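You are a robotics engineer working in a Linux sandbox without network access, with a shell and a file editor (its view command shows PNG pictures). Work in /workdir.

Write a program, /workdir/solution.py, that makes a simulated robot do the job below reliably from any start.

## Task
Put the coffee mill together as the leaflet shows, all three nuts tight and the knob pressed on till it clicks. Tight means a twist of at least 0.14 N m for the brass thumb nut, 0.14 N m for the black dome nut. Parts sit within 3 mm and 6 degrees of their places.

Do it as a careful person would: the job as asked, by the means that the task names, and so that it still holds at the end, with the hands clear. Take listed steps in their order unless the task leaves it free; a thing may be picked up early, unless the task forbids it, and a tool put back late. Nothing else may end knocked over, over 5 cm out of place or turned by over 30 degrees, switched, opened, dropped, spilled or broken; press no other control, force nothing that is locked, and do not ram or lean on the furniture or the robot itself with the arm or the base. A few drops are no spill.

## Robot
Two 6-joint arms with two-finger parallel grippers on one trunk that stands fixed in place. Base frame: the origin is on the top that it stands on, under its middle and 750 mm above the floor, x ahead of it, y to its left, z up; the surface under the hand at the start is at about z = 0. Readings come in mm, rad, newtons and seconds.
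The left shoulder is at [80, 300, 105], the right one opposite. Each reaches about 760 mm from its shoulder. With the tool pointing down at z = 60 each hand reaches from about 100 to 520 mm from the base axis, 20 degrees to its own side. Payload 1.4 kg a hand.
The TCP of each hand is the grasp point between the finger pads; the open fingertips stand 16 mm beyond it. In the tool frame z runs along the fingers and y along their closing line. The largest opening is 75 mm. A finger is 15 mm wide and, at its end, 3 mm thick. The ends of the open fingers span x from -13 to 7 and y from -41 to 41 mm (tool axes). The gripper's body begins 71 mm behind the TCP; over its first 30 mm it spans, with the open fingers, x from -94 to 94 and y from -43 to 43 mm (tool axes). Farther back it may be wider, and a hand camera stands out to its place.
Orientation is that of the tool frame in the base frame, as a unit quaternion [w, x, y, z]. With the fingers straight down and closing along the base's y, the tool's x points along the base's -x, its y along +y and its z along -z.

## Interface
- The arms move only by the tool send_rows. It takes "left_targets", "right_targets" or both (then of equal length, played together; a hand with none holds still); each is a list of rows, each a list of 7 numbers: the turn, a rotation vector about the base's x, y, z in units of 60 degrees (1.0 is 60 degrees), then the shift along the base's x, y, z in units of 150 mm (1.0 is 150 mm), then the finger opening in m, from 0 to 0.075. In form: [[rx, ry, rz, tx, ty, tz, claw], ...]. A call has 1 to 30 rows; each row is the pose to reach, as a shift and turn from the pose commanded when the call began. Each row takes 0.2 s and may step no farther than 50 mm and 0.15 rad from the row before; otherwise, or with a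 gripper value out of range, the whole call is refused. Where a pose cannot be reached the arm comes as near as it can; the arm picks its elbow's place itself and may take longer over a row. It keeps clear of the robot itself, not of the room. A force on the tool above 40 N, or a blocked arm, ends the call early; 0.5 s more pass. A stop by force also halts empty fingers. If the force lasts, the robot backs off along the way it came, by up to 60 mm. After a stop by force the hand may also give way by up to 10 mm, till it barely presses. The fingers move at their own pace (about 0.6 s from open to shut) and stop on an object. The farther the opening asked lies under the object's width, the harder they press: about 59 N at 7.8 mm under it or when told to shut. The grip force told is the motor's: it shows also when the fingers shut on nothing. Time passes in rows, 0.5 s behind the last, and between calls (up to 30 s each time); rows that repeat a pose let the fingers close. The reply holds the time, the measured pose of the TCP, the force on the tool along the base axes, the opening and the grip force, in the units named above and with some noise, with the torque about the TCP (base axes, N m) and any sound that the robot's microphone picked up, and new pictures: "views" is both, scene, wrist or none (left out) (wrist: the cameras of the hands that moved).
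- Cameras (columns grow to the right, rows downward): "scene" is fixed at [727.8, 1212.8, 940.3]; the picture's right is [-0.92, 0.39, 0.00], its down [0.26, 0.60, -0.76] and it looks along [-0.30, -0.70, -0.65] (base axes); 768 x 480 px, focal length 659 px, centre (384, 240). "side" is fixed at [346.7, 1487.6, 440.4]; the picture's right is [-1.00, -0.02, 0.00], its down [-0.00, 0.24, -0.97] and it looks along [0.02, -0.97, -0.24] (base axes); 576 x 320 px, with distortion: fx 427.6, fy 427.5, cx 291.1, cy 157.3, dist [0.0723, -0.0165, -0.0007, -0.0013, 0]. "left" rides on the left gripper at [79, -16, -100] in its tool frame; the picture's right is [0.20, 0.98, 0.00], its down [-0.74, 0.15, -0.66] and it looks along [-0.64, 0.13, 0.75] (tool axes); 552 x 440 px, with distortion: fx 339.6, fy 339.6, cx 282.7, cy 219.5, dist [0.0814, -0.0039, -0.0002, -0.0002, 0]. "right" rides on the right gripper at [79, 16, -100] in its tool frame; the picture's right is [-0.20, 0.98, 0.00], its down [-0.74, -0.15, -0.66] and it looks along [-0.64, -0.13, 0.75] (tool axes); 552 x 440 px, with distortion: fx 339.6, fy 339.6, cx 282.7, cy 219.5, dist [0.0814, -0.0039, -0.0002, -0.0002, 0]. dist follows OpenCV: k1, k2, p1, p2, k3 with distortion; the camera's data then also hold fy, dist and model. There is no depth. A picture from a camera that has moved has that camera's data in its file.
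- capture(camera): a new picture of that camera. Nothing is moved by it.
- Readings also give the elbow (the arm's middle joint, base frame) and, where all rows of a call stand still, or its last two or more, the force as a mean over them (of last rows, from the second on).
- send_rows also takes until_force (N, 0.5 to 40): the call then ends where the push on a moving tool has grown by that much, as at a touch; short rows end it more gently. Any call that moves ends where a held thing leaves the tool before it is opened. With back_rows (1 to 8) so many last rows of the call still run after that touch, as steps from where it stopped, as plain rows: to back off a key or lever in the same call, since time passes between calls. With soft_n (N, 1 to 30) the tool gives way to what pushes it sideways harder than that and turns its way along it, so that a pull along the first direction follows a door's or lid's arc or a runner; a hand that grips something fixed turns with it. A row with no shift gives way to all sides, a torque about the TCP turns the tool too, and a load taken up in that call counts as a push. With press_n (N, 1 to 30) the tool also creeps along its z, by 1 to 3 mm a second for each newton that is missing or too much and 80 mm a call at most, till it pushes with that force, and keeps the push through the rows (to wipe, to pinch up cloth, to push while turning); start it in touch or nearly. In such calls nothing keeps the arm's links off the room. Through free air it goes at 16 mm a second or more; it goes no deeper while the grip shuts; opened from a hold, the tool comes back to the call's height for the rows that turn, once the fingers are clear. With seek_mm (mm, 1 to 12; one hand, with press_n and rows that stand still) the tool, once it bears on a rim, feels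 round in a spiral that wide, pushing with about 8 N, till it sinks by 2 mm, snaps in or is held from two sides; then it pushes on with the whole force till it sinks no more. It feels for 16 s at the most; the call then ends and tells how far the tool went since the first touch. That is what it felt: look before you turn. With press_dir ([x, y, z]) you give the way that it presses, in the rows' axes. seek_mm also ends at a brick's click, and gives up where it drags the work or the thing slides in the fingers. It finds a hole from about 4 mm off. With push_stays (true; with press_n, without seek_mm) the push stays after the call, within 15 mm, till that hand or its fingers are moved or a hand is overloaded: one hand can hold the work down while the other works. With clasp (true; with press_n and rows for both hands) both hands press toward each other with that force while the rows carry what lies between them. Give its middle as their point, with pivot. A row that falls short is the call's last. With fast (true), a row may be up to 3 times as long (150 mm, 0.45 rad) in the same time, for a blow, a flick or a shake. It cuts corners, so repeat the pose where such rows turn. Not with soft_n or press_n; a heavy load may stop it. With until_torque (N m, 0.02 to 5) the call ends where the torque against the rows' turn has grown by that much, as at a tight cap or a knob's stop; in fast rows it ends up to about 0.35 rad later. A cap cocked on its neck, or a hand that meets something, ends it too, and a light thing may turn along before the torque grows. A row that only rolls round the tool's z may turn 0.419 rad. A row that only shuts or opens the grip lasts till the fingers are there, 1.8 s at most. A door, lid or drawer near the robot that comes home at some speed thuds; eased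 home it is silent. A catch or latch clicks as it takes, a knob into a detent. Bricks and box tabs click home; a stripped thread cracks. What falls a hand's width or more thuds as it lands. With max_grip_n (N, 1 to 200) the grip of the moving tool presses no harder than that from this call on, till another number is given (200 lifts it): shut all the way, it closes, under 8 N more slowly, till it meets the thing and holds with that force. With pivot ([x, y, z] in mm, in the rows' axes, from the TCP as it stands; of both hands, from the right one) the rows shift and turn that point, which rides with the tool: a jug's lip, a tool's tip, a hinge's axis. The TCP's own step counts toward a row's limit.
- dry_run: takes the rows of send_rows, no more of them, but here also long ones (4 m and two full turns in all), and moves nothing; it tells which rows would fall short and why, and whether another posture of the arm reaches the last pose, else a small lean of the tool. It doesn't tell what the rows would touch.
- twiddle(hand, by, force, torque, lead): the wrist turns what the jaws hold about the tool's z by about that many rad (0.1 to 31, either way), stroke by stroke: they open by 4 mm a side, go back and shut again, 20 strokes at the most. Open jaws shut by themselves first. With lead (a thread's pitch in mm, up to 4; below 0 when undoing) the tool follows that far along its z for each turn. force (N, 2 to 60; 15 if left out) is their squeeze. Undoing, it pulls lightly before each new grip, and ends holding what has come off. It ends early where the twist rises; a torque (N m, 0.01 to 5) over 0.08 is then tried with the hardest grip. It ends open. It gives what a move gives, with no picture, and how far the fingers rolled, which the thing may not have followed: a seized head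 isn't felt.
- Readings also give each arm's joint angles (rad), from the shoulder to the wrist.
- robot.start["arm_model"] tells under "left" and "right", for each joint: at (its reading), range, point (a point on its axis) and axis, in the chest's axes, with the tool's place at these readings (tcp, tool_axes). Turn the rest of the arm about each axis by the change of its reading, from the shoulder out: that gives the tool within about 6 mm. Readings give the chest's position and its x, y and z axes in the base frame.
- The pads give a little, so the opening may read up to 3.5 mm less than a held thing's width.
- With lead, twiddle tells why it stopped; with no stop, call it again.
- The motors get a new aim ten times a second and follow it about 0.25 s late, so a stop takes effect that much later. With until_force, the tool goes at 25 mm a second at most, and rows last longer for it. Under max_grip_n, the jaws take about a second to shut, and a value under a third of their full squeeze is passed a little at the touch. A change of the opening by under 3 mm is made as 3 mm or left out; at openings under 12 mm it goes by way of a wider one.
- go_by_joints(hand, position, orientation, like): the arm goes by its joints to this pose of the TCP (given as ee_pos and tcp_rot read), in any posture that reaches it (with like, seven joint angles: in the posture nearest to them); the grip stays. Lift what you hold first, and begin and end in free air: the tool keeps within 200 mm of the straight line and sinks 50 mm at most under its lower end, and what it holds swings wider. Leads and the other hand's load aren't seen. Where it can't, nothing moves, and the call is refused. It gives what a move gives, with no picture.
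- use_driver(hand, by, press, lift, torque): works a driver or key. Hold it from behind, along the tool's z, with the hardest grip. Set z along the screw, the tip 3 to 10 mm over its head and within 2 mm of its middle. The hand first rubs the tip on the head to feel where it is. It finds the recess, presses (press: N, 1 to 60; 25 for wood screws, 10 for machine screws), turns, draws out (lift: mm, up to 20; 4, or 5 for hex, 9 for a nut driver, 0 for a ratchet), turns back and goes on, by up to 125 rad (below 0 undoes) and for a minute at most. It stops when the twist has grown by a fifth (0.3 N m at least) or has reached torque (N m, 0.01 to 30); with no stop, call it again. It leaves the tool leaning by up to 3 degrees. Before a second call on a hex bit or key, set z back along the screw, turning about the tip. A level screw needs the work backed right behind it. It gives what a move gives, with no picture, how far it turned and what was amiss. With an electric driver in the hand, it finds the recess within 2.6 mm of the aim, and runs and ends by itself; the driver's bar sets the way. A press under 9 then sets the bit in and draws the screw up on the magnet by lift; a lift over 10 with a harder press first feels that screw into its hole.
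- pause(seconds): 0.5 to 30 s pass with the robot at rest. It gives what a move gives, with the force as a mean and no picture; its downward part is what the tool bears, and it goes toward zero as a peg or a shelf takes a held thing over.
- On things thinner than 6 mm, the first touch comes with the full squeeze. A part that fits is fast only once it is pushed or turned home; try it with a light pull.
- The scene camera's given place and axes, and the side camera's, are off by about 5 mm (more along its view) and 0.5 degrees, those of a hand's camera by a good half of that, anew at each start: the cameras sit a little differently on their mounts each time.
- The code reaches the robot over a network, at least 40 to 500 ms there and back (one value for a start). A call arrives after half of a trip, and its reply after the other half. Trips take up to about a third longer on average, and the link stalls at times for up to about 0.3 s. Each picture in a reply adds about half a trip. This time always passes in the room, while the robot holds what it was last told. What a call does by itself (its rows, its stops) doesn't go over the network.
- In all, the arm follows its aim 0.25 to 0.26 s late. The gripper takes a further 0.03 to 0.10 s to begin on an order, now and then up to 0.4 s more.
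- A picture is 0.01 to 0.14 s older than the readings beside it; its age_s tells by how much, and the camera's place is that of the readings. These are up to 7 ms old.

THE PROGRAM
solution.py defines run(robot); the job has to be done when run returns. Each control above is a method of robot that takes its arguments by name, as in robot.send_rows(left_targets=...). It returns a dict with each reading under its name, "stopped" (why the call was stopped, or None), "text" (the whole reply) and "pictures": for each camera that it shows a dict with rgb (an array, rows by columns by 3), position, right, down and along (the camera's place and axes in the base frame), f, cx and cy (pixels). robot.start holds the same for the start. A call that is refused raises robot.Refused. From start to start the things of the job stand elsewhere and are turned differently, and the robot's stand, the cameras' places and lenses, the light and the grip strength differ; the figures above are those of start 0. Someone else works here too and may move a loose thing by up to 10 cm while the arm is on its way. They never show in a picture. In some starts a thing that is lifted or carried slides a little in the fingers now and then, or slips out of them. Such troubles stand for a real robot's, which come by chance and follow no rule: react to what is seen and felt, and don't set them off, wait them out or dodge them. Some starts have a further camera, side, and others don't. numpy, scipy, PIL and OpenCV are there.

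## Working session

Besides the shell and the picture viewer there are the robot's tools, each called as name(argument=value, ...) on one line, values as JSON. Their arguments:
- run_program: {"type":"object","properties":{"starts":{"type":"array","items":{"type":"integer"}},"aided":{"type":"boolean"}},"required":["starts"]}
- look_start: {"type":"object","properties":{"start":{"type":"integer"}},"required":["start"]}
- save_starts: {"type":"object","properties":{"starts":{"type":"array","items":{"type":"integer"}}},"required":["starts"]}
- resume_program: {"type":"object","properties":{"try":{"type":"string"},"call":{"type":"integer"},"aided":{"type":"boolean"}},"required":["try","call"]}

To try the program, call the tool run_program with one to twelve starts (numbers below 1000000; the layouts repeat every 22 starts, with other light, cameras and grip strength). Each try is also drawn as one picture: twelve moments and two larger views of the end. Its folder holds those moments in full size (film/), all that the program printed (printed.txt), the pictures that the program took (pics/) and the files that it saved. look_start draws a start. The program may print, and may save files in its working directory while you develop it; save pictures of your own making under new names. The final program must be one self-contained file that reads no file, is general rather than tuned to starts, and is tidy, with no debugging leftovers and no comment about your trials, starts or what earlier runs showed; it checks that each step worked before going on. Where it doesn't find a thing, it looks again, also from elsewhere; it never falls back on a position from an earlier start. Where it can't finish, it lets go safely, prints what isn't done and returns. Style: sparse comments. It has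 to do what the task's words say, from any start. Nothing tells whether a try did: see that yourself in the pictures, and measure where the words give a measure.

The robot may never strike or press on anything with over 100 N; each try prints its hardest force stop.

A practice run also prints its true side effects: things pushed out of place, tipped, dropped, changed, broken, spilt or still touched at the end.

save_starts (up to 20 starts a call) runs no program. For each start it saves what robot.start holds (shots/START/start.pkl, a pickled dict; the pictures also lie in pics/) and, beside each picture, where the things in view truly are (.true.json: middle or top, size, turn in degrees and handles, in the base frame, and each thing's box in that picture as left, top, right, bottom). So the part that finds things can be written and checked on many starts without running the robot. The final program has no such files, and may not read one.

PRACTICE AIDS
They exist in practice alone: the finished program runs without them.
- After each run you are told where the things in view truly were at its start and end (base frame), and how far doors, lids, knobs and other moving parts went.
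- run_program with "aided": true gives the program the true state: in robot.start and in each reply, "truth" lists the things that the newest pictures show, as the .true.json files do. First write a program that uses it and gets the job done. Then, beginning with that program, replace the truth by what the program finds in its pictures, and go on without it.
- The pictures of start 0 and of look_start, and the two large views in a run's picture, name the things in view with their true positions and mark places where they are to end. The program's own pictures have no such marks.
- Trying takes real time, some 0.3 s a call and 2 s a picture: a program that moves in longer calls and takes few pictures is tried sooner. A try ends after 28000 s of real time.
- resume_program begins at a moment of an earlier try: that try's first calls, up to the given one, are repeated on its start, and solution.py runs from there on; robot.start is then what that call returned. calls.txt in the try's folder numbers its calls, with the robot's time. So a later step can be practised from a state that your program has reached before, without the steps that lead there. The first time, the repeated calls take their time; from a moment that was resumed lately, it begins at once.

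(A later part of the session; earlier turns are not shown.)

```bash
cd /workdir && wc -l src/*.py dev/*.py
```

```text
   127 src/10_geom.py
   158 src/20_solids.py
    73 src/25_parts.py
   206 src/30_vision.py
    81 src/40_belief.py
   224 src/50_arm.py
   247 src/60_world.py
   139 src/80_handling.py
    77 dev/H.py
    67 dev/S.py
     5 dev/build.py
    13 dev/f1.py
    27 dev/f2.py
    50 dev/f3.py
    28 dev/k1.py
    15 dev/k2.py
    54 dev/k3.py
     9 dev/k4.py
    22 dev/kin0.py
    26 dev/layouts.py
   129 dev/lib0.py
    10 dev/lst.py
     9 dev/m1.py
    23 dev/m2.py
    20 dev/m3.py
    35 dev/m4.py
    12 dev/m5.py
    10 dev/m6.py
    14 dev/mont.py
    11 dev/t1.py
     8 dev/t2.py
    15 dev/t_ik.py
    12 dev/v1.py
    10 dev/v2.py
     7 dev/v3.py
    33 dev/x1.py
  2006 total
```

```bash
cd /workdir && cat src/10_geom.py src/20_solids.py src/25_parts.py
```

```text
"""Assemble the coffee mill: find the parts by their outlines, then fit them in the leaflet's order."""
import itertools
import math

import cv2
import numpy as np
from scipy import ndimage
from scipy.spatial import ConvexHull
from scipy.spatial.transform import Rotation

# ---------------------------------------------------------------- geometry (mm, rad)

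PI = math.pi
DEG = PI / 180
UP = np.array([0.0, 0.0, 1.0])


def vec(*v):
    return np.array(v, float)


def norm(v):
    return math.sqrt(np.dot(v, v))


def unit(v):
    return v / (np.linalg.norm(v, axis=-1, keepdims=True) + 1e-12)


def wrap(a, period=2 * PI):
    return (a + period / 2) % period - period / 2


def skew(v):
    return np.array([[0, -v[2], v[1]], [v[2], 0, -v[0]], [-v[1], v[0], 0.0]])


def rot(w):
    a = norm(w)
    if a < 1e-9:
        return np.eye(3) + skew(w)
    k = skew(np.asarray(w) / a)
    return np.eye(3) + math.sin(a) * k + (1 - math.cos(a)) * k @ k


def rotvec(R):
    v = vec(R[2, 1] - R[1, 2], R[0, 2] - R[2, 0], R[1, 0] - R[0, 1]) / 2
    s, c = norm(v), (R[0, 0] + R[1, 1] + R[2, 2] - 1) / 2
    if c < -0.99:
        return Rotation.from_matrix(R[:3, :3]).as_rotvec()
    return v if s < 1e-9 else v * (math.atan2(s, c) / s)


def rx(a):
    c, s = math.cos(a), math.sin(a)
    return np.array([[1, 0, 0], [0, c, -s], [0, s, c]])


def ry(a):
    c, s = math.cos(a), math.sin(a)
    return np.array([[c, 0, s], [0, 1, 0], [-s, 0, c]])


def rz(a):
    c, s = math.cos(a), math.sin(a)
    return np.array([[c, -s, 0], [s, c, 0], [0, 0, 1]])


def pose(p=(0, 0, 0), R=None):
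    T = np.eye(4)
    T[:3, 3] = p
    if R is not None:
        T[:3, :3] = R
    return T


def flat(x, y, yaw=0.0, z=0.0):
    return pose((x, y, z), rz(yaw))


def inv(T):
    return pose(-T[:3, :3].T @ T[:3, 3], T[:3, :3].T)


def apply(T, P):
    return np.asarray(P, float) @ T[:3, :3].T + T[:3, 3]


def shifted(T, d):
    return pose(T[:3, 3] + d, T[:3, :3])


def turned(T, w, about):
    R = rot(w)
    return pose(about + R @ (T[:3, 3] - about), R @ T[:3, :3])


def step(T, d):
    """T moved by the twist d = (shift, turn), given in its own axes."""
    return T @ pose(d[:3], rot(d[3:]))


def twist(A, B):
    """The twist that takes pose A to pose B."""
    R = A[:3, :3].T
    return np.concatenate([R @ (B[:3, 3] - A[:3, 3]), rotvec(R @ B[:3, :3])])


def adjoint(T):
    A = np.zeros((6, 6))
    A[:3, :3] = A[3:, 3:] = T[:3, :3]
    A[:3, 3:] = skew(T[:3, 3]) @ T[:3, :3]
    return A


def yaw_of(T):
    return math.atan2(T[1, 0] - T[0, 1], T[0, 0] + T[1, 1])


def tilt_of(T):
    return math.acos(min(1.0, max(-1.0, T[2, 2])))


def spread(mm, deg):
    return np.diag(np.concatenate([np.broadcast_to(mm, 3), np.broadcast_to(deg, 3) * DEG]) ** 2)


# ---------------------------------------------------------------- solids

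def polygon_distance(poly, Q):
    d2, inside = np.full(len(Q), np.inf), np.zeros(len(Q), bool)
    for a, b in zip(poly, np.roll(poly, -1, 0)):
        e, w = b - a, Q - a
        t = np.clip(w @ e / (e @ e + 1e-12), 0, 1)
        d2 = np.minimum(d2, (w[:, 0] - t * e[0]) ** 2 + (w[:, 1] - t * e[1]) ** 2)
        if e[1]:
            inside ^= ((a[1] > Q[:, 1]) != (b[1] > Q[:, 1])) & (w[:, 0] < w[:, 1] * e[0] / e[1])
    return np.sqrt(d2) * np.where(inside, -1, 1)


def circle(r, n=24, x=0.0, y=0.0, phase=0.0):
    a = phase + np.arange(n) * 2 * PI / n
    return np.stack([x + r * np.cos(a), y + r * np.sin(a)], 1)


def rounded(hx, hy, r, n=4):
    return np.array([(sx * (hx - r) + r * math.cos(a), sy * (hy - r) + r * math.sin(a))
                     for k, (sx, sy) in enumerate([(1, 1), (-1, 1), (-1, -1), (1, -1)])
                     for a in np.linspace(k * PI / 2, (k + 1) * PI / 2, n + 1)])


class Piece:
    """A stack of rings: a prism or a turned form, added to a solid or cut from it."""

    def __init__(self, rings, distance, cut, frame):
        self.rings, self.local_distance, self.cut = rings, distance, cut
        self.frame = np.eye(4) if frame is None else frame

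    def distance(self, P):
        return self.local_distance(apply(inv(self.frame), P))

    def edges(self):
        """Rows of: start, end and the normals of the two faces that meet there."""
        A = self.rings
        B = np.roll(A, -1, 1)
        N = unit(np.cross(B[:-1] - A[1:], B[1:] - A[:-1]))
        cap = np.broadcast_to(UP, (1,) + N.shape[1:])
        around = np.stack([A, B, np.concatenate([-cap, N]), np.concatenate([N, cap])], 2)
        along = np.stack([A[:-1], A[1:], np.roll(N, 1, 1), N], 2)
        E = np.concatenate([around.reshape(-1, 4, 3), along.reshape(-1, 4, 3)]) @ self.frame[:3, :3].T
        E[:, :2] += self.frame[:3, 3]
        return E


def prism(poly, z0, z1, cut=False, frame=None):
    poly = np.asarray(poly, float)

    def distance(P):
        a, b = polygon_distance(poly, P[:, :2]), np.maximum(z0 - P[:, 2], P[:, 2] - z1)
        return np.minimum(np.maximum(a, b), 0) + np.hypot(np.maximum(a, 0), np.maximum(b, 0))
    return Piece(np.array([np.c_[poly, np.full(len(poly), z)] for z in (z0, z1)]), distance, cut, frame)


def box(x0, x1, y0, y1, z0, z1, cut=False, frame=None):
    return prism([(x0, y0), (x1, y0), (x1, y1), (x0, y1)], z0, z1, cut, frame)


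def lathe(profile, cut=False, frame=None, n=40):
    profile = np.asarray(profile, float)
    section = np.vstack([profile, profile[::-1] * [-1, 1]])
    rings = np.array([np.c_[circle(r, n), np.full(n, z)] for r, z in profile])
    return Piece(rings, lambda P: polygon_distance(section, np.c_[np.hypot(P[:, 0], P[:, 1]), P[:, 2]]), cut, frame)


def loft(sections, cut=False, frame=None):
    """Rectangles (x0, x1, y0, y1, z), joined in the order of their z."""
    rings = np.array([[(x0, y0, z), (x1, y0, z), (x1, y1, z), (x0, y1, z)] for x0, x1, y0, y1, z in sections], float)
    x0, x1, y0, y1, z = np.array(sections, float).T
    front, side = (np.vstack([np.c_[b, z], np.c_[a, z][::-1]]) for a, b in ((x0, x1), (y0, y1)))
    return Piece(rings, lambda P: np.maximum(polygon_distance(front, P[:, ::2]), polygon_distance(side, P[:, 1:])),
                 cut, frame)


def rod(r, z0, z1, cut=False, frame=None, n=24):
    return lathe([(r, z0), (r, z1)], cut, frame, n)


class Solid:
    """Pieces combined in order, with points along its edges and a table of distances to it."""

    def __init__(self, pieces, spacing=1.2, cell=1.0, turns=1):
        self.pieces, self.spacing, self.cell, self.turns = pieces, spacing, cell, turns
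        corners = np.vstack([apply(p.frame, p.rings.reshape(-1, 3)) for p in pieces if not p.cut])
        self.lo, self.hi = corners.min(0), corners.max(0)
        self.middle = (self.lo + self.hi) / 2
        self.radius = np.linalg.norm(corners - self.middle, axis=1).max()
        self.hull = corners[ConvexHull(corners).vertices]
        E = np.vstack([p.edges() for p in pieces])
        length = np.linalg.norm(E[:, 1] - E[:, 0], axis=1)
        count = np.ceil(length / spacing).astype(int)
        row = np.repeat(np.arange(len(E)), count)
        t = np.concatenate([(np.arange(n) + 0.5) / n for n in count if n])
        P = E[row, 0] + (E[row, 1] - E[row, 0]) * t[:, None]
        T, N1, N2 = unit(E[row, 1] - E[row, 0]), E[row, 2], E[row, 3]
        a, b = self.facing(P, T, N1), self.facing(P, T, N2)
        keep, N1, N2 = a * b != 0, N1 * a[:, None], N2 * b[:, None]
        self.source = row[keep], t[keep]
        self.P, self.T, self.N1, self.N2 = P[keep], T[keep], N1[keep], N2[keep]
        self.length = (length / np.maximum(count, 1))[row[keep]]
        self.sharp = np.sum(self.N1 * self.N2, 1) < math.cos(38 * DEG)
        self.table = None

    def keep_edges(self, keep):
        self.P, self.T, self.N1, self.N2, self.length, self.sharp = (
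            a[keep] for a in (self.P, self.T, self.N1, self.N2, self.length, self.sharp))

    def exact(self, P):
        d = np.full(len(P), np.inf)
        for p in self.pieces:
            d = np.maximum(d, -p.distance(P)) if p.cut else np.minimum(d, p.distance(P))
        return d

    def facing(self, P, T, N):
        """+1 or -1 where a face with normal N or -N ends at the edge point, else 0."""
        S = np.cross(T, N)
        return np.sign(sum(k * (self.exact(P + 0.6 * s * S - 0.2 * k * N) < 0) for s in (1, -1) for k in (1, -1)))

    def distance(self, P):
        if self.table is None:
            self.origin = self.lo - 6
            axes = [np.arange(a, b + 6 + self.cell, self.cell) for a, b in zip(self.origin, self.hi)]
            grid = np.stack(np.meshgrid(*axes, indexing="ij"), -1)
            self.table = self.exact(grid.reshape(-1, 3)).reshape(grid.shape[:3]).astype(np.float32)
        at = (P - self.origin) / self.cell
        near = np.clip(at, 0, np.array(self.table.shape) - 1)
        d = ndimage.map_coordinates(self.table, near.T, order=1)
        return np.where(d > 0, np.hypot(d, np.linalg.norm(at - near, axis=1) * self.cell), d)

    def hides(self, P, eye, grow=-0.3):
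        """Which of the points P are hidden from the eye by this solid (all in its own axes)."""
        way = eye - P
        far = np.linalg.norm(way, axis=1)
        way = way / far[:, None]
        with np.errstate(divide="ignore", invalid="ignore"):
            a, b = (self.lo - 1 - max(grow, 0) - P) / way, (self.hi + 1 + max(grow, 0) - P) / way
        s = np.maximum(np.minimum(a, b).max(1), 0.0)
        end = np.minimum(np.maximum(a, b).min(1), far)
        hidden, live = np.zeros(len(P), bool), np.flatnonzero(s < end)
        while len(live):
            d = self.distance(P[live] + way[live] * s[live, None]) - grow
            hidden[live[d < 0]] = True
            s[live] += np.maximum(d, self.cell * 0.8)
            live = live[(d >= 0) & (s[live] < end[live])]
        return hidden

    def outline(self, eye):
        """Indices of the edge points that show from the eye, and whether each bounds a face."""
        way = unit(eye - self.P)
        a, b = np.sum(way * self.N1, 1), np.sum(way * self.N2, 1)
        rim = (a > 0) != (b > 0)
        k = np.flatnonzero(rim | (self.sharp & (a > 0) & (b > 0)))
        k = k[~self.hides(self.P[k], eye)]
        return k, rim[k]


# ---------------------------------------------------------------- the kit, each part upright with its foot at z = 0

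STUD = 52.0
STUD_TOP = 93.0
PLATE = 77.0
POCKET = 63.0
FRONT = -66.0
SILL = 10.0
CRANK = 85.0
SPINDLE_TOP = 105.0
FORWARD = pose(R=rx(PI / 2))
DIAGONAL = flat(0, 0, PI / 4)


def kit():
    studs = [flat(s * STUD, s * STUD) for s in (1, -1)]
    body = [prism(rounded(66, 66, 8), POCKET, PLATE), box(-66, 66, FRONT, 66, SILL, 55),
            prism(rounded(69.5, 69.5, 5.7, 2), 55, POCKET), prism(rounded(69.5, 69.5, 5.7, 2), 0, SILL),
            box(-46, 46, FRONT, 46, SILL, 48, True), prism(circle(22.4, 16), POCKET, PLATE, True),
            box(-28.1, 28.1, -5.15, 5.15, POCKET, PLATE, True), rod(4.64, 48, POCKET, True),
            box(7.6, 17.3, -9.2, 9.2, 48, POCKET, True), box(-17.3, -7.6, -9.2, 9.2, 48, POCKET, True)]
    body += [rod(3, PLATE, STUD_TOP, frame=at) for at in studs]
    drawer = [box(-44.85, 44.85, 0, 107.85, 0, 35.9), box(-40, 40, 0, 103, 4.3, 35.9, True),
              box(-52, 52, -7.8, 0, 0, 41.8),
              lathe([(4, 7.8), (4, 19), (8.3, 21), (8.3, 25), (5.5, 27.5)], frame=pose((0, 0, 21.3)) @ FORWARD)]
    ring = [rod(21, 0, 21.8, n=40), box(-26.8, 26.8, -4.1, 4.1, 0, 11.7), lathe([(13.1, 0), (16.45, 21.8)], True)]
    spindle = [rod(4, -8, 0), lathe([(12.1, 0), (12.4, 5.9), (6.5, 20.4)]), rod(4.92, 20.4, 84),
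               box(-3.35, 3.35, -3.35, 3.35, 84, 92.4), rod(2.75, 92.4, SPINDLE_TOP)]
    block = [prism(rounded(35, 35, 6, 3), 0, 14)]
    ear = [(30, -14)] + [(73.54 + 11.7 * math.sin(a), -11.7 * math.cos(a)) for a in np.linspace(0, PI, 7)] + [(30, 14)]
    hopper = [rod(34.3, 0, 4.3, n=20), prism(np.vstack([ear, np.negative(ear)]), 0, 4.3, frame=DIAGONAL),
              lathe([(25.8, 4.3), (40.8, 36.3), (40.8, 46)]), lathe([(18.2, 0), (37.6, 36.3), (37.6, 46)], True),
              box(-38, 38, -2.4, 2.4, 38.1, 46), rod(9.6, 36.6, 46), rod(5.8, 36.6, 46, True)]
    hopper += [rod(3.9, 0, 4.3, True, at) for at in studs]
    nut = [rod(7, 0, 5.1), rod(10.95, 5.1, 15), rod(3.8, 0, 15, True)]
    lid = [lathe([(41, 0), (41, 2.7), (14.9, 6.4), (14.9, 13.6)]), rod(5.2, 0, 13.6, True)]
    wheel = [rod(19.6, 0, 9.7, n=40), rod(5.8, 0, 9.7, True)]
    crank = [rod(11.75, 0, 7.4, n=14), rod(8.9, 0, 7.4, frame=flat(CRANK, 0), n=14), box(0, CRANK, -7, 7, 0, 7.4),
             rod(2.95, 7.4, 23.2, frame=flat(CRANK, 0)), box(-4, 4, -4, 4, 0, 7.4, True)]
    dome = [lathe([(10.7, 0), (10.7, 12.5), (9, 16.4), (5.1, 19.2), (0.5, 20)])]
    knob = [lathe([(9.9, 0), (9.9, 18.4), (14.4, 26.7), (13.9, 31.5), (12.6, 34.4), (6.9, 38.4), (0.5, 40)]),
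            rod(3.5, 0, 16, True)]
    easel = [prism([(0, 0), (135, 265), (193, 0)], -210, 210, frame=pose((0, -96.5, 0), np.eye(3)[[2, 0, 1]]))]
    return {"body": Solid(body, 2, 1.5), "drawer": Solid(drawer, 2, 1.5), "ring": Solid(ring, turns=2),
            "spindle": Solid(spindle, 1, 0.8, turns=4), "block": Solid(block, 2, 1.5, turns=4),
            "hopper": Solid(hopper, 1.6, 1.2, turns=2), "nut": Solid(nut, 1, 0.8, turns=0),
            "lid": Solid(lid, turns=0), "wheel": Solid(wheel, turns=0), "crank": Solid(crank),
            "dome": Solid(dome, 1, 0.8, turns=0), "knob": Solid(knob, turns=0), "easel": Solid(easel, 6, 6)}


# ---------------------------------------------------------------- the gripper, in tool axes

TIP = 15.0
OPEN = 75.0
FINGER = [(-75, 5.6, 3.95, 23, -64), (-63.5, 5.7, 3.05, 22.9, -48.7), (-30.8, 5.8, 0.95, 7.25, -11.2),
          (-5.4, 5.9, -0.5, 2.6, 14.7)]
SLIDE = (-94, 6, -48, 48, -95, -62)


def finger(side, width=0.0):
    sections = [(x0, x1, *sorted((side * y0, side * y1)), z) for x0, x1, y0, y1, z in FINGER]
    return loft(sections, frame=pose((0, side * width / 2, 0)))


def finger_skin():
    x0, x1, y0, y1, z = np.array(FINGER).T
    points = []
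    for level in (14.7, 12, 8, 4, 0, -5, -11, -18, -26, -35, -45, -55):
        a, b, c, d = (np.interp(level, z, v) for v in (x0, x1, y0, y1))
        points += [(x, y, level) for x in np.linspace(a, b, 4 if level > 5 else 6) for y in (c, d)]
    return np.array(points)
```

```bash
cd /workdir && cat src/30_vision.py src/40_belief.py src/50_arm.py
```

```text
# ---------------------------------------------------------------- pictures

class Picture:
    def __init__(self, data):
        self.rgb = np.ascontiguousarray(data["rgb"])
        self.size = self.rgb.shape[1::-1]
        self.focal = vec(data["f"], data.get("fy", data["f"]))
        self.centre = vec(data["cx"], data["cy"])
        self.dist = np.array(data.get("dist", np.zeros(5)), float)
        u, _, v = np.linalg.svd(np.array([data["right"], data["down"], data["along"]], float).T)
        self.given = pose(data["position"], u @ v)
        self.tone = cv2.GaussianBlur(np.log(self.rgb.astype(np.float32) + 24), (0, 0), 0.6)
        self.maps = {}

    def project(self, P):
        x = P[..., :2] / np.maximum(P[..., 2:], 1.0)
        r2 = np.minimum(np.sum(x * x, -1, keepdims=True), 2.0)
        return x * (1 + r2 * (self.dist[0] + r2 * self.dist[1])) * self.focal + self.centre

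    def rays(self, uv):
        x = y = (np.asarray(uv, float) - self.centre) / self.focal
        for _ in range(4):
            r2 = np.sum(x * x, -1, keepdims=True)
            x = y / (1 + r2 * (self.dist[0] + r2 * self.dist[1]))
        return unit(np.concatenate([x, np.ones_like(x[..., :1])], -1))

    def within(self, uv, margin=3):
        return np.all((uv > margin) & (uv < np.array(self.size) - 1 - margin), -1)

    def sample(self, image, uv):
        grid = uv.reshape(len(uv), -1, 2).astype(np.float32)
        out = cv2.remap(image, grid, None, cv2.INTER_LINEAR, borderMode=cv2.BORDER_REPLICATE)
        return out.reshape(uv.shape[:-1] + image.shape[2:])

    def edge_maps(self, slack):
        """For each of 12 directions, how near each pixel is to an edge of that direction."""
        if 0 not in self.maps:
            gx, gy = (cv2.Sobel(self.tone, -1, i, 1 - i, scale=1 / 8) for i in (1, 0))
            xx, yy, xy = (cv2.GaussianBlur((a * b).mean(2), (0, 0), 0.6) for a, b in ((gx, gx), (gy, gy), (gx, gy)))
            power, angle = np.hypot(xx - yy, 2 * xy), 0.5 * np.arctan2(2 * xy, xx - yy)
            crest = np.minimum(power / (cv2.dilate(power, np.ones((3, 3))) + 1e-9), 1)
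            strength = power / (power + FAINT ** 2) * crest
            self.maps[0] = [(strength * np.exp(-(wrap(angle - k * PI / 12, PI) / 0.27) ** 2)).astype(np.float32)
                            for k in range(12)]
        if slack not in self.maps:
            disc = cv2.getStructuringElement(cv2.MORPH_ELLIPSE, (2 * slack + 1,) * 2)
            near = np.array([cv2.GaussianBlur(cv2.dilate(m, disc), (0, 0), 0.4 + 0.5 * slack) for m in self.maps[0]])
            self.maps[slack] = near - 0.8 * near.mean(0)
        return self.maps[slack]


FAINT = 0.018


class Outline:
    """The visible edge points of a solid that lies at pose T in a picture's camera axes."""

    def __init__(self, pic, solid, T, screens=(), most=500):
        k, rim = solid.outline(inv(T)[:3, 3])
        self.pic, self.P, self.T = pic, solid.P[k], solid.T[k]
        uv, _, scale = self.place(T)
        weight = solid.length[k] * scale * np.where(rim, 1.0, 0.6)
        self.whole = weight.sum()
        C = apply(T, self.P)
        keep = np.flatnonzero(pic.within(uv) & (C[:, 2] > 20) & (scale > 0.15 * pic.focal[0] / C[:, 2]))
        for other, at, grow in screens:
            back = inv(at)
            keep = keep[~other.hides(apply(back, C[keep]), back[:3, 3], grow)]
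        skip = max(1, -(-len(keep) // most))
        keep = keep[::skip]
        self.index, self.P, self.T, self.weight = k[keep], self.P[keep], self.T[keep], weight[keep] * skip
        self.shown = self.weight.sum()

    def place(self, T):
        C = apply(T, self.P)
        uv = self.pic.project(C)
        along = (self.pic.project(C + 0.1 * self.T @ T[:3, :3].T) - uv) * 10
        return uv, unit(along)[:, ::-1] * [1, -1], np.linalg.norm(along, axis=1)

    def slide(self, T, reach, slack):
        """How well the outline meets edges for every shift of up to `reach` pixels."""
        uv, normal, _ = self.place(T)
        maps = self.pic.edge_maps(slack)
        bins = np.round(np.arctan2(normal[:, 1], normal[:, 0]) * 12 / PI).astype(int) % 12
        n, (w, h) = 2 * reach + 1, self.pic.size
        score = np.zeros((n, n), np.float32)
        for (u, v), b, weight in zip(np.round(uv).astype(int) - reach, bins, self.weight):
            u0, v0, u1, v1 = max(u, 0), max(v, 0), min(u + n, w), min(v + n, h)
            if u1 > u0 and v1 > v0:
                score[v0 - v:v1 - v, u0 - u:u1 - u] += maps[b, v0:v1, u0:u1] * np.float32(weight)
        return score / max(self.shown, 1e-6)

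    def edges_near(self, uv, normal, reach):
        """Offsets and strengths of the edges that cross each point's normal."""
        s = np.arange(-reach - 1, reach + 1.01, 0.5)
        side = normal[:, ::-1] * [1, -1]
        lines = [self.pic.sample(self.pic.tone, (uv + side * t)[:, None] + normal[:, None] * s[:, None])
                 for t in (-1.5, 0, 1.5)]
        line = sum(lines) / 3
        g = np.sqrt(np.mean((line[:, 2:] - line[:, :-2]) ** 2, 2))
        askew = np.sqrt(np.mean((lines[2] - lines[0]) ** 2, 2))[:, 2:-2] / 3
        a, b, c = g[:, :-2], g[:, 1:-1], g[:, 2:]
        peak = (b >= a) & (b > c)
        offset = s[2:-2] + 0.25 * (a - c) / np.minimum(a - 2 * b + c, -1e-9) * peak
        return offset, peak * b ** 2 / (b ** 2 + FAINT ** 2) * np.exp(-(askew / (0.45 * b + 0.004)) ** 2)

    def equations(self, T, width):
        """Jacobian, offsets and weights of the points against their best edges."""
        uv, normal, _ = self.place(T)
        offset, strength = self.edges_near(uv, normal, math.ceil(2.5 * width))
        liking = strength * np.exp(-0.5 * (offset / width) ** 2)
        best = liking.argmax(1)[:, None]
        offset, liking = (np.take_along_axis(a, best, 1)[:, 0] for a in (offset, liking))
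        C = apply(T, self.P)
        g = np.stack([np.sum((self.pic.project(C + 0.05 * a) - uv) * normal, 1) * 20 for a in T[:3, :3].T], 1)
        return np.hstack([g, np.cross(self.P, g)]), offset, liking


class Fit:
    """A solid's pose in camera axes, refined on the edges from a start pose under a prior."""

    def __init__(self, pic, solid, start, prior, cov, screens=(), widths=(4, 2.5, 1.5, 1.0)):
        self.solid, self.focal = solid, pic.focal[0]
        self.T, self.score, self.shown, self.part, self.info = start, 0.0, 0.0, 0.0, np.zeros((6, 6))
        stiff = np.linalg.inv(cov)
        for n, width in enumerate(widths):
            if n % 2 == 0:
                self.outline = line = Outline(pic, solid, self.T, screens)
                if len(line.P) < 6:
                    return
            for _ in range(3):
                J, offset, liking = line.equations(self.T, width)
                w = line.weight * liking / (liking + 0.15) / (12 * (0.4 * width) ** 2)
                self.info, pull = J.T @ (J * w[:, None]), J.T @ (w * offset)
                d = np.linalg.solve(self.info + stiff, pull + stiff @ twist(self.T, prior))
                self.T, self.pull = step(self.T, d), pull - self.info @ d
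        self.score = float(line.weight @ liking / line.shown)
        self.shown, self.part = line.shown, min(1.0, line.shown / line.whole)
        d = twist(prior, self.T)
        self.surprise = float(d @ stiff @ d)

    def blunted(self):
        """The fit's information and pull, allowing for the flaws of model and lens."""
        middle = apply(self.T, self.outline.P.mean(0))
        far, size = norm(middle), self.outline.P.std(0).max() * 2 + 1
        pixel, ray = far / self.focal, self.T[:3, :3].T @ unit(middle)
        flaw = 0.08 + 0.1 * pixel
        cov = spread(0.08 + 0.25 * pixel, (0.002 + flaw / size) / DEG)
        cov[:3, :3] += np.outer(ray, ray) * (far * (0.002 + flaw / size)) ** 2
        A = adjoint(pose(self.outline.P.mean(0)))
        cov = A @ cov @ A.T
        cov[5, 5] += 1e3 * (self.solid.turns == 0)
        soften = np.linalg.inv(np.eye(6) + self.info @ cov)
        info = soften @ self.info
        return (info + info.T) / 2, soften @ self.pull


def peaks(score, count, apart=3):
    top = score >= cv2.dilate(score, np.ones((2 * apart + 1,) * 2))
    v, u = np.nonzero(top)
    order = np.argsort(-score[v, u])[:count]
    return [(score[v[i], u[i]], vec(u[i], v[i]) - len(score) // 2) for i in order]




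def locate(pic, solid, T, cov, screens, rng):
    """The best fit of a solid that is expected at T, with this covariance; None where it is out of sight."""
    middle = apply(T, solid.middle)
    if middle[2] < 20:
        return None
    screens = [(other, at, grow) for other, at, grow in screens if overlaps(solid, T, other, at)]
    line = Outline(pic, solid, T, screens, 200)
    if len(line.P) < 8 or line.shown < 0.12 * line.whole:
        return None
    P = line.P[::max(1, len(line.P) // 20)]
    uv = pic.project(apply(T, P))
    J = np.stack([(pic.project(apply(step(T, 1e-3 * a), P)) - uv) * 1e3 for a in np.eye(6)], 2)
    H = J.mean(0)
    S = H @ cov @ H.T + np.eye(2)
    gain = cov @ H.T @ np.linalg.inv(S)
    rest = cov - gain @ H @ cov
    blur = math.sqrt(np.einsum("nij,jk,nik->", J, rest, J) / len(P))
    reach = min(70, math.ceil(3 * math.sqrt(np.linalg.eigvalsh(S)[1])))
    values, axes = np.linalg.eigh(rest)
    starts = []
    for k in range(min(24, 1 + int(max(blur - 2, 0) ** 2))):
        d = axes @ (np.sqrt(np.maximum(values, 0)) * rng.normal(size=6)) * (k > 0)
        line = Outline(pic, solid, step(T, d), screens, 150) if k else line
        for score, shift in peaks(line.slide(step(T, d), reach, 1 if blur < 1.5 else 2), 3):
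            starts.append((score - 0.006 * shift @ np.linalg.solve(S, shift), step(T, d + gain @ shift)))
    starts.sort(key=lambda s: -s[0])
    starts = [T] + [start for score, start in starts[:4] if score > 0.7 * starts[0][0]]
    widths = (4, 2.5, 1.5, 1.0) if blur > 1.5 else (2.5, 1.5, 1.2, 1.0)
    fits = [f for f in (Fit(pic, solid, start, T, cov, screens, widths) for start in starts) if f.shown]
    return max(fits, key=lambda f: f.score - 0.004 * f.surprise, default=None)


def overlaps(solid, T, other, at):
    a, b = apply(T, solid.middle), apply(at, other.middle)
    if norm(b) - other.radius > norm(a) + solid.radius:
        return False
    span = sum(math.asin(min(1, r / norm(c))) if r < norm(c) else PI for r, c in ((solid.radius, a), (other.radius, b)))
    return math.acos(min(1, max(-1, unit(a) @ unit(b)))) < span


# ---------------------------------------------------------------- what is believed, and how surely

NODES = 44


class Uncertain:
    """A pose together with how it depends on the errors of all nodes."""

    def __init__(self, T, J=None):
        self.T, self.J = T, np.zeros((6, 6 * NODES)) if J is None else J

    def __matmul__(self, other):
        if isinstance(other, Uncertain):
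            return Uncertain(self.T @ other.T, adjoint(inv(other.T)) @ self.J + other.J)
        return Uncertain(self.T @ other, adjoint(inv(other)) @ self.J)

    def inverse(self):
        return Uncertain(inv(self.T), -adjoint(self.T) @ self.J)


class Node:
    def __init__(self, index):
        self.at, self.T, self.total = slice(6 * index, 6 * index + 6), np.eye(4), np.zeros(6)

    def value(self):
        U = Uncertain(self.T)
        U.J[:, self.at] = np.eye(6)
        return U


class Belief:
    """A Kalman filter over poses: the links of both arms, the cameras and all things."""

    def __init__(self):
        self.nodes, self.cov = [], np.zeros((6 * NODES, 6 * NODES))

    def add(self, cov, T=None):
        node = Node(len(self.nodes))
        self.nodes.append(node)
        self.reset(node, node.T if T is None else T, cov)
        return node

    def reset(self, node, T, cov):
        self.assign(node, Uncertain(T))
        self.loosen(node, cov)

    def assign(self, node, U):
        rows = U.J @ self.cov
        node.T, self.cov[node.at], self.cov[:, node.at] = U.T, rows, rows.T
        self.cov[node.at, node.at] = rows @ U.J.T

    def loosen(self, node, cov):
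        self.cov[node.at, node.at] += cov

    def fade(self, node, keep, cov):
        U = node.value()
        self.assign(node, Uncertain(step(np.eye(4), keep * twist(np.eye(4), node.T)), keep * U.J))
        self.loosen(node, (1 - keep ** 2) * cov)

    def spread(self, U):
        return U.J @ self.cov @ U.J.T

    def surprise(self, U, T, info, pull=0.0):
        S = self.spread(U)
        g = pull + info @ twist(U.T, T)
        return float(g @ np.linalg.pinv(info + info @ S @ info, 1e-12, True) @ g)

    def update(self, U, T, info, pull=0.0):
        """Take in that U was measured as T, with this information matrix."""
        across = self.cov @ U.J.T
        gain = across @ np.linalg.inv(np.eye(6) + info @ U.J @ across)
        change = gain @ (pull + info @ twist(U.T, T))
        self.cov -= gain @ info @ across.T
        self.cov = (self.cov + self.cov.T) / 2
        for node in self.nodes:
            node.T, node.total = step(node.T, change[node.at]), node.total + change[node.at]

    def tell(self, U, T, mm, deg):
        self.update(U, T, np.diag(1 / np.diag(spread(mm, deg))))


# ---------------------------------------------------------------- the arms

DOWN = np.diag([-1.0, 1.0, -1.0])
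UPPER, FORE, CROOK = 264.03, math.hypot(244.98, 60.03), math.atan2(60.03, 244.98)
FLANGE = pose((-44, 0, -166.3), DOWN)
STIFFNESS = vec(80, 80, 80, 10.5, 10.5, 10) * 1000
FRICTION = vec(2, 3, 4, 4, 4, 5) / 1000
LEVER = vec(350, 350, 350, 240, 170, 90)
WANDER = adjoint(pose((0, 0, -80))) @ spread(0.9, 0.25) @ adjoint(pose((0, 0, -80))).T
FREE = np.inf
RAISED = vec(0, -0.35, 1.3, 1.2, 0, 0)


class Stuck(Exception):
    """A step could not be done."""


def links(q):
    a, b, c, d = rz(q[0]), ry(q[1]), ry(q[2] - PI / 2), ry(q[3] - PI / 2)
    return [pose(a[:, 0] * 20, a), pose(b[:, 2] * UPPER, b), pose(c @ (244.98, 0, 60.03), c), pose(d[:, 2] * -74, d),
            pose(R=rx(q[4])), pose(R=rz(q[5])) @ FLANGE]


def sag_terms(q):
    """Rows of: link, axis and how much of each unknown sag this posture brings about."""
    lean, fore = q[1] + q[2] + q[3] - PI, math.sin(q[1] + q[2] - CROOK)
    return [(0, 2, q[0]), (1, 1, math.sin(q[1])), (1, 1, fore), (2, 1, fore), (3, 1, math.sin(lean)),
            (4, 0, math.cos(lean) * math.sin(q[4]))]


def hand_turn(heading, lean=0.0, bank=0.0):
    """Tool axes for fingers that point down, leant forward along the heading and banked across it."""
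    return rz(heading) @ ry(-lean) @ rz(bank) @ DOWN


def quaternion_turn(q):
    return Rotation.from_quat(np.roll(q, -1)).as_matrix()


class Arm:
    """One arm. Joint values q are as read; poses are where the tool truly is believed to be."""

    def __init__(self, robot, name, belief):
        self.robot, self.name, self.belief = robot, name, belief
        self.side = 1 if name == "left" else -1
        start = robot.start
        model = start["arm_model"][name]
        self.base = pose(np.add(start["chest position"], [*model["point"][0][:2], 0]).round())
        self.lo, self.hi = np.sort([self.from_readings(v) for v in np.transpose(model["range"])], 0)
        self.errors = [belief.add(spread(mm, deg)) for mm, deg in (
            ((7, 7, 3), (0.5, 0.8, 1.3)), ((4, 1, 2), (0.3, 1.3, 0.3)), (2, (0.3, 1.3, 0.3)),
            ((3, 1, 2), (0.3, 2.2, 0.3)), (1.5, (2.2, 0.3, 0.3)), (1, (0.3, 0.3, 2.2)), ((1.5, 1.5, 3), 0.3))]
        self.sag = belief.add(spread(vec(0.25, 0.6, 0.5) * DEG, (0.5, 0.6, 0.6)))
        self.wander = belief.add(WANDER)
        self.read(start)
        self.aim, self.bias, self.visited, self.opening, self.held = self.q, np.zeros(6), self.q, OPEN, None
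        mount = inv(self.forward(self.q)) @ Picture(start["pictures"][name]).given
        self.given_mount, self.mount = mount, belief.add(spread((1.9, 1.9, 3.5), 0.35), mount)

    def from_readings(self, j):
        return vec(-self.side * j[0], j[1], j[3], j[4], self.side * (j[5] - PI / 2), self.side * j[6])

    def read(self, reply):
        q = self.from_readings(reply[self.name + "_joint angles"])
        J = self.jacobian(q)[:3]
        miss = np.subtract(reply[self.name + "_ee_pos"], self.forward(q)[:3, 3])
        self.q = q + J.T @ np.linalg.solve(J @ J.T + 1e4 * np.eye(3), miss)
        self.width, self.squeeze = reply[self.name + "_width"], reply[self.name + "_grip_force"]
        self.force = np.array(reply.get(self.name + "_mean force", reply[self.name + "_force"]))
        self.reply = reply

    def frames(self, q, corrected=False):
        T, out = self.base, []
        bend = np.zeros((7, 3))
        if corrected:
            for (link, axis, share), size in zip(sag_terms(q), self.sag.total):
                bend[link, axis] += share * size
        for k, link in enumerate(links(q) + [np.eye(4)]):
            if corrected:
                T = T @ self.errors[k].T @ pose(R=rot(bend[k])) if k < 5 else T @ self.errors[k].T
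            out.append(T)
            T = T @ link
        return out

    def forward(self, q):
        return self.frames(q)[-1]

    def jacobian(self, q, point=None):
        frames = np.array(self.frames(q))
        axes = frames[range(6), :3, (2, 1, 1, 1, 0, 2)]
        point = frames[-1, :3, 3] if point is None else point
        return np.vstack([np.cross(axes, point - frames[:6, :3, 3]).T, axes.T])

    def backward(self, T):
        wrist = apply(T, (-44, 0, -166.3)) - self.base[:3, 3]
        swing = math.atan2(wrist[1], wrist[0])
        M = rz(-swing) @ T[:3, :3] @ DOWN
        lean = math.atan2(M[0, 2], M[2, 2])
        x, z = math.hypot(wrist[0], wrist[1]) - 20 + 74 * math.sin(lean), wrist[2] + 74 * math.cos(lean)
        far = min(max(math.hypot(x, z), 60), UPPER + FORE - 1e-3)
        shoulder = math.atan2(x, z) - math.acos((UPPER ** 2 + far ** 2 - FORE ** 2) / (2 * UPPER * far))
        elbow = PI + CROOK - math.acos((UPPER ** 2 + FORE ** 2 - far ** 2) / (2 * UPPER * FORE))
        return vec(swing, shoulder, elbow, lean + PI - shoulder - elbow, -math.asin(min(1, max(-1, M[1, 2]))),
                   math.atan2(M[1, 0], M[1, 1]))

    def leeway(self, q):
        return min((q - self.lo).min(), (self.hi - q).min(), q[2] - CROOK - 0.12)

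    def place(self, q):
        return self.frames(q, True)[-1] @ self.wander.T

    def solve(self, T, margin=0.02):
        """The joint values that bring the tool to T, or None."""
        guess = T
        for n in range(3):
            q = self.backward(guess)
            if self.leeway(q) < margin - (0.2, 0.02, 0)[n]:
                return None
            if n < 2:
                guess = T @ inv(self.place(q)) @ self.forward(q)
        return q

    def tool(self):
        moved = norm((self.q - self.visited) * LEVER)
        self.belief.fade(self.wander, math.exp(-moved / 700), WANDER)
        self.visited = self.q
        frames = self.frames(self.q, True)
        U, back = Uncertain(frames[-1]), inv(frames[-1])
        for node, T in zip(self.errors, frames):
            U.J[:, node.at] = adjoint(back @ T)
        for k, (link, axis, share) in enumerate(sag_terms(self.q)):
            U.J[:, self.sag.at.start + k] = share * U.J[:, self.errors[link].at.start + 3 + axis]
        return U @ self.wander.value()

    def camera(self):
        return self.tool() @ self.mount.value()

    @property
    def T(self):
        return self.place(self.q)

    def send(self, aims, **options):
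        """Play joint aims as rows. False if the call ended early."""
        rows, origin = [], self.forward(self.aim)
        aims = [np.clip(q, self.lo + 0.004, self.hi - 0.004) for q in aims]
        for q in aims:
            T = self.forward(q)
            turn, shift = rotvec(T[:3, :3] @ origin[:3, :3].T) / (60 * DEG), (T[:3, 3] - origin[:3, 3]) / 150
            rows.append([*map(float, turn), *map(float, shift), self.opening / 1000])
        self.read(self.robot.send_rows(**{self.name + "_targets": rows}, **options))
        whole = not self.reply["stopped"] and "out of reach" not in self.reply["text"]
        self.aim = aims[-1] if whole else self.q
        return whole

    def play(self, aims, pace=40.0, **options):
        """Go through joint aims, at most `pace` mm a row."""
        rows, q = [], self.aim
        for goal in aims:
            n = max(1, math.ceil(norm((goal - q) * LEVER) / (1.5 * pace)))
            while True:
                way = [q + (goal - q) * k / n for k in range(n + 1)]
                poses = [self.forward(v) for v in way]
                steps = np.array([twist(a, b) for a, b in zip(poses, poses[1:])])
                worst = max(np.linalg.norm(steps[:, :3], axis=1).max() / pace,
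                            np.linalg.norm(steps[:, 3:], axis=1).max() / min(0.14, 0.04 + pace / 100))
                if worst <= 1:
                    break
                n = max(n + 1, math.ceil(n * worst))
            rows, q = rows + way[1:], goal
        rows.append(rows[-1])
        return all(self.send(rows[k:k + 30], **options) for k in range(0, len(rows), 30))

    def follow(self, path, pace=40.0, **options):
        """Go through joint values, aiming past each by what friction and load hold back."""
        aims = [b + self.bias + FRICTION * np.tanh((b - a) / 0.002) for a, b in zip([self.q] + path, path)]
        return self.play(aims, pace, **options)

    def straight(self, start, goal, gap=12.0, margin=0.01):
        """Joint values along the straight way between two poses, or None."""
        w = rotvec(goal[:3, :3] @ start[:3, :3].T)
        d = goal[:3, 3] - start[:3, 3]
        n = max(1, math.ceil(max(norm(d), 150 * norm(w)) / gap))
        path = []
        for k in range(1, n + 1):
            path.append(self.solve(pose(start[:3, 3] + d * k / n, rot(w * k / n) @ start[:3, :3]), margin))
            if path[-1] is None:
                return None
        return path

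    def line(self, goal, pace=12.0, **options):
        path = self.straight(self.T, goal, max(pace, 6.0) * 0.95, 0.005)
        if path is None:
            raise Stuck(f"the {self.name} hand cannot reach")
        return self.follow(path, pace, **options)

    def miss(self, goal, point):
        return apply(goal, point) - apply(self.T, point)

    def settle(self, goal, within=0.5, point=(0, 0, 10), tries=8, upright=0.5):
        """Nudge the aim till a point of the tool is where the goal has it; height counts by `upright`."""
        for _ in range(tries):
            if norm(self.miss(goal, point) * (1, 1, upright)) < within and norm(twist(self.T, goal)[3:]) < 0.02:
                return True
            q = self.solve(goal, 0.005)
            if q is None:
                return False
            error = np.clip(q - self.q, -0.03, 0.03)
            lead = np.clip(self.aim - self.q, -0.05, 0.05)
            wanted = self.bias + 0.7 * FRICTION * np.tanh(error / 0.001)
            lead = np.where((wanted - lead) * error > 0, wanted, lead)
            self.play([self.q + lead + 0.8 * error])
            self.bias = np.clip(self.bias + 0.15 * (self.aim - self.q - self.bias), -0.03, 0.03)
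        return False

    def yielded(self, wrench, point=None):
        """How far the aim must lead the joints to press with this force (N) and torque (N mm) at a point."""
        J = self.jacobian(self.q, None if point is None else apply(self.forward(self.q), point))
        return J.T @ wrench / STIFFNESS

    def jaws(self, opening, **options):
        self.opening = float(min(max(opening, 0.0), OPEN))
        self.send([self.aim] * 4, **options)
```

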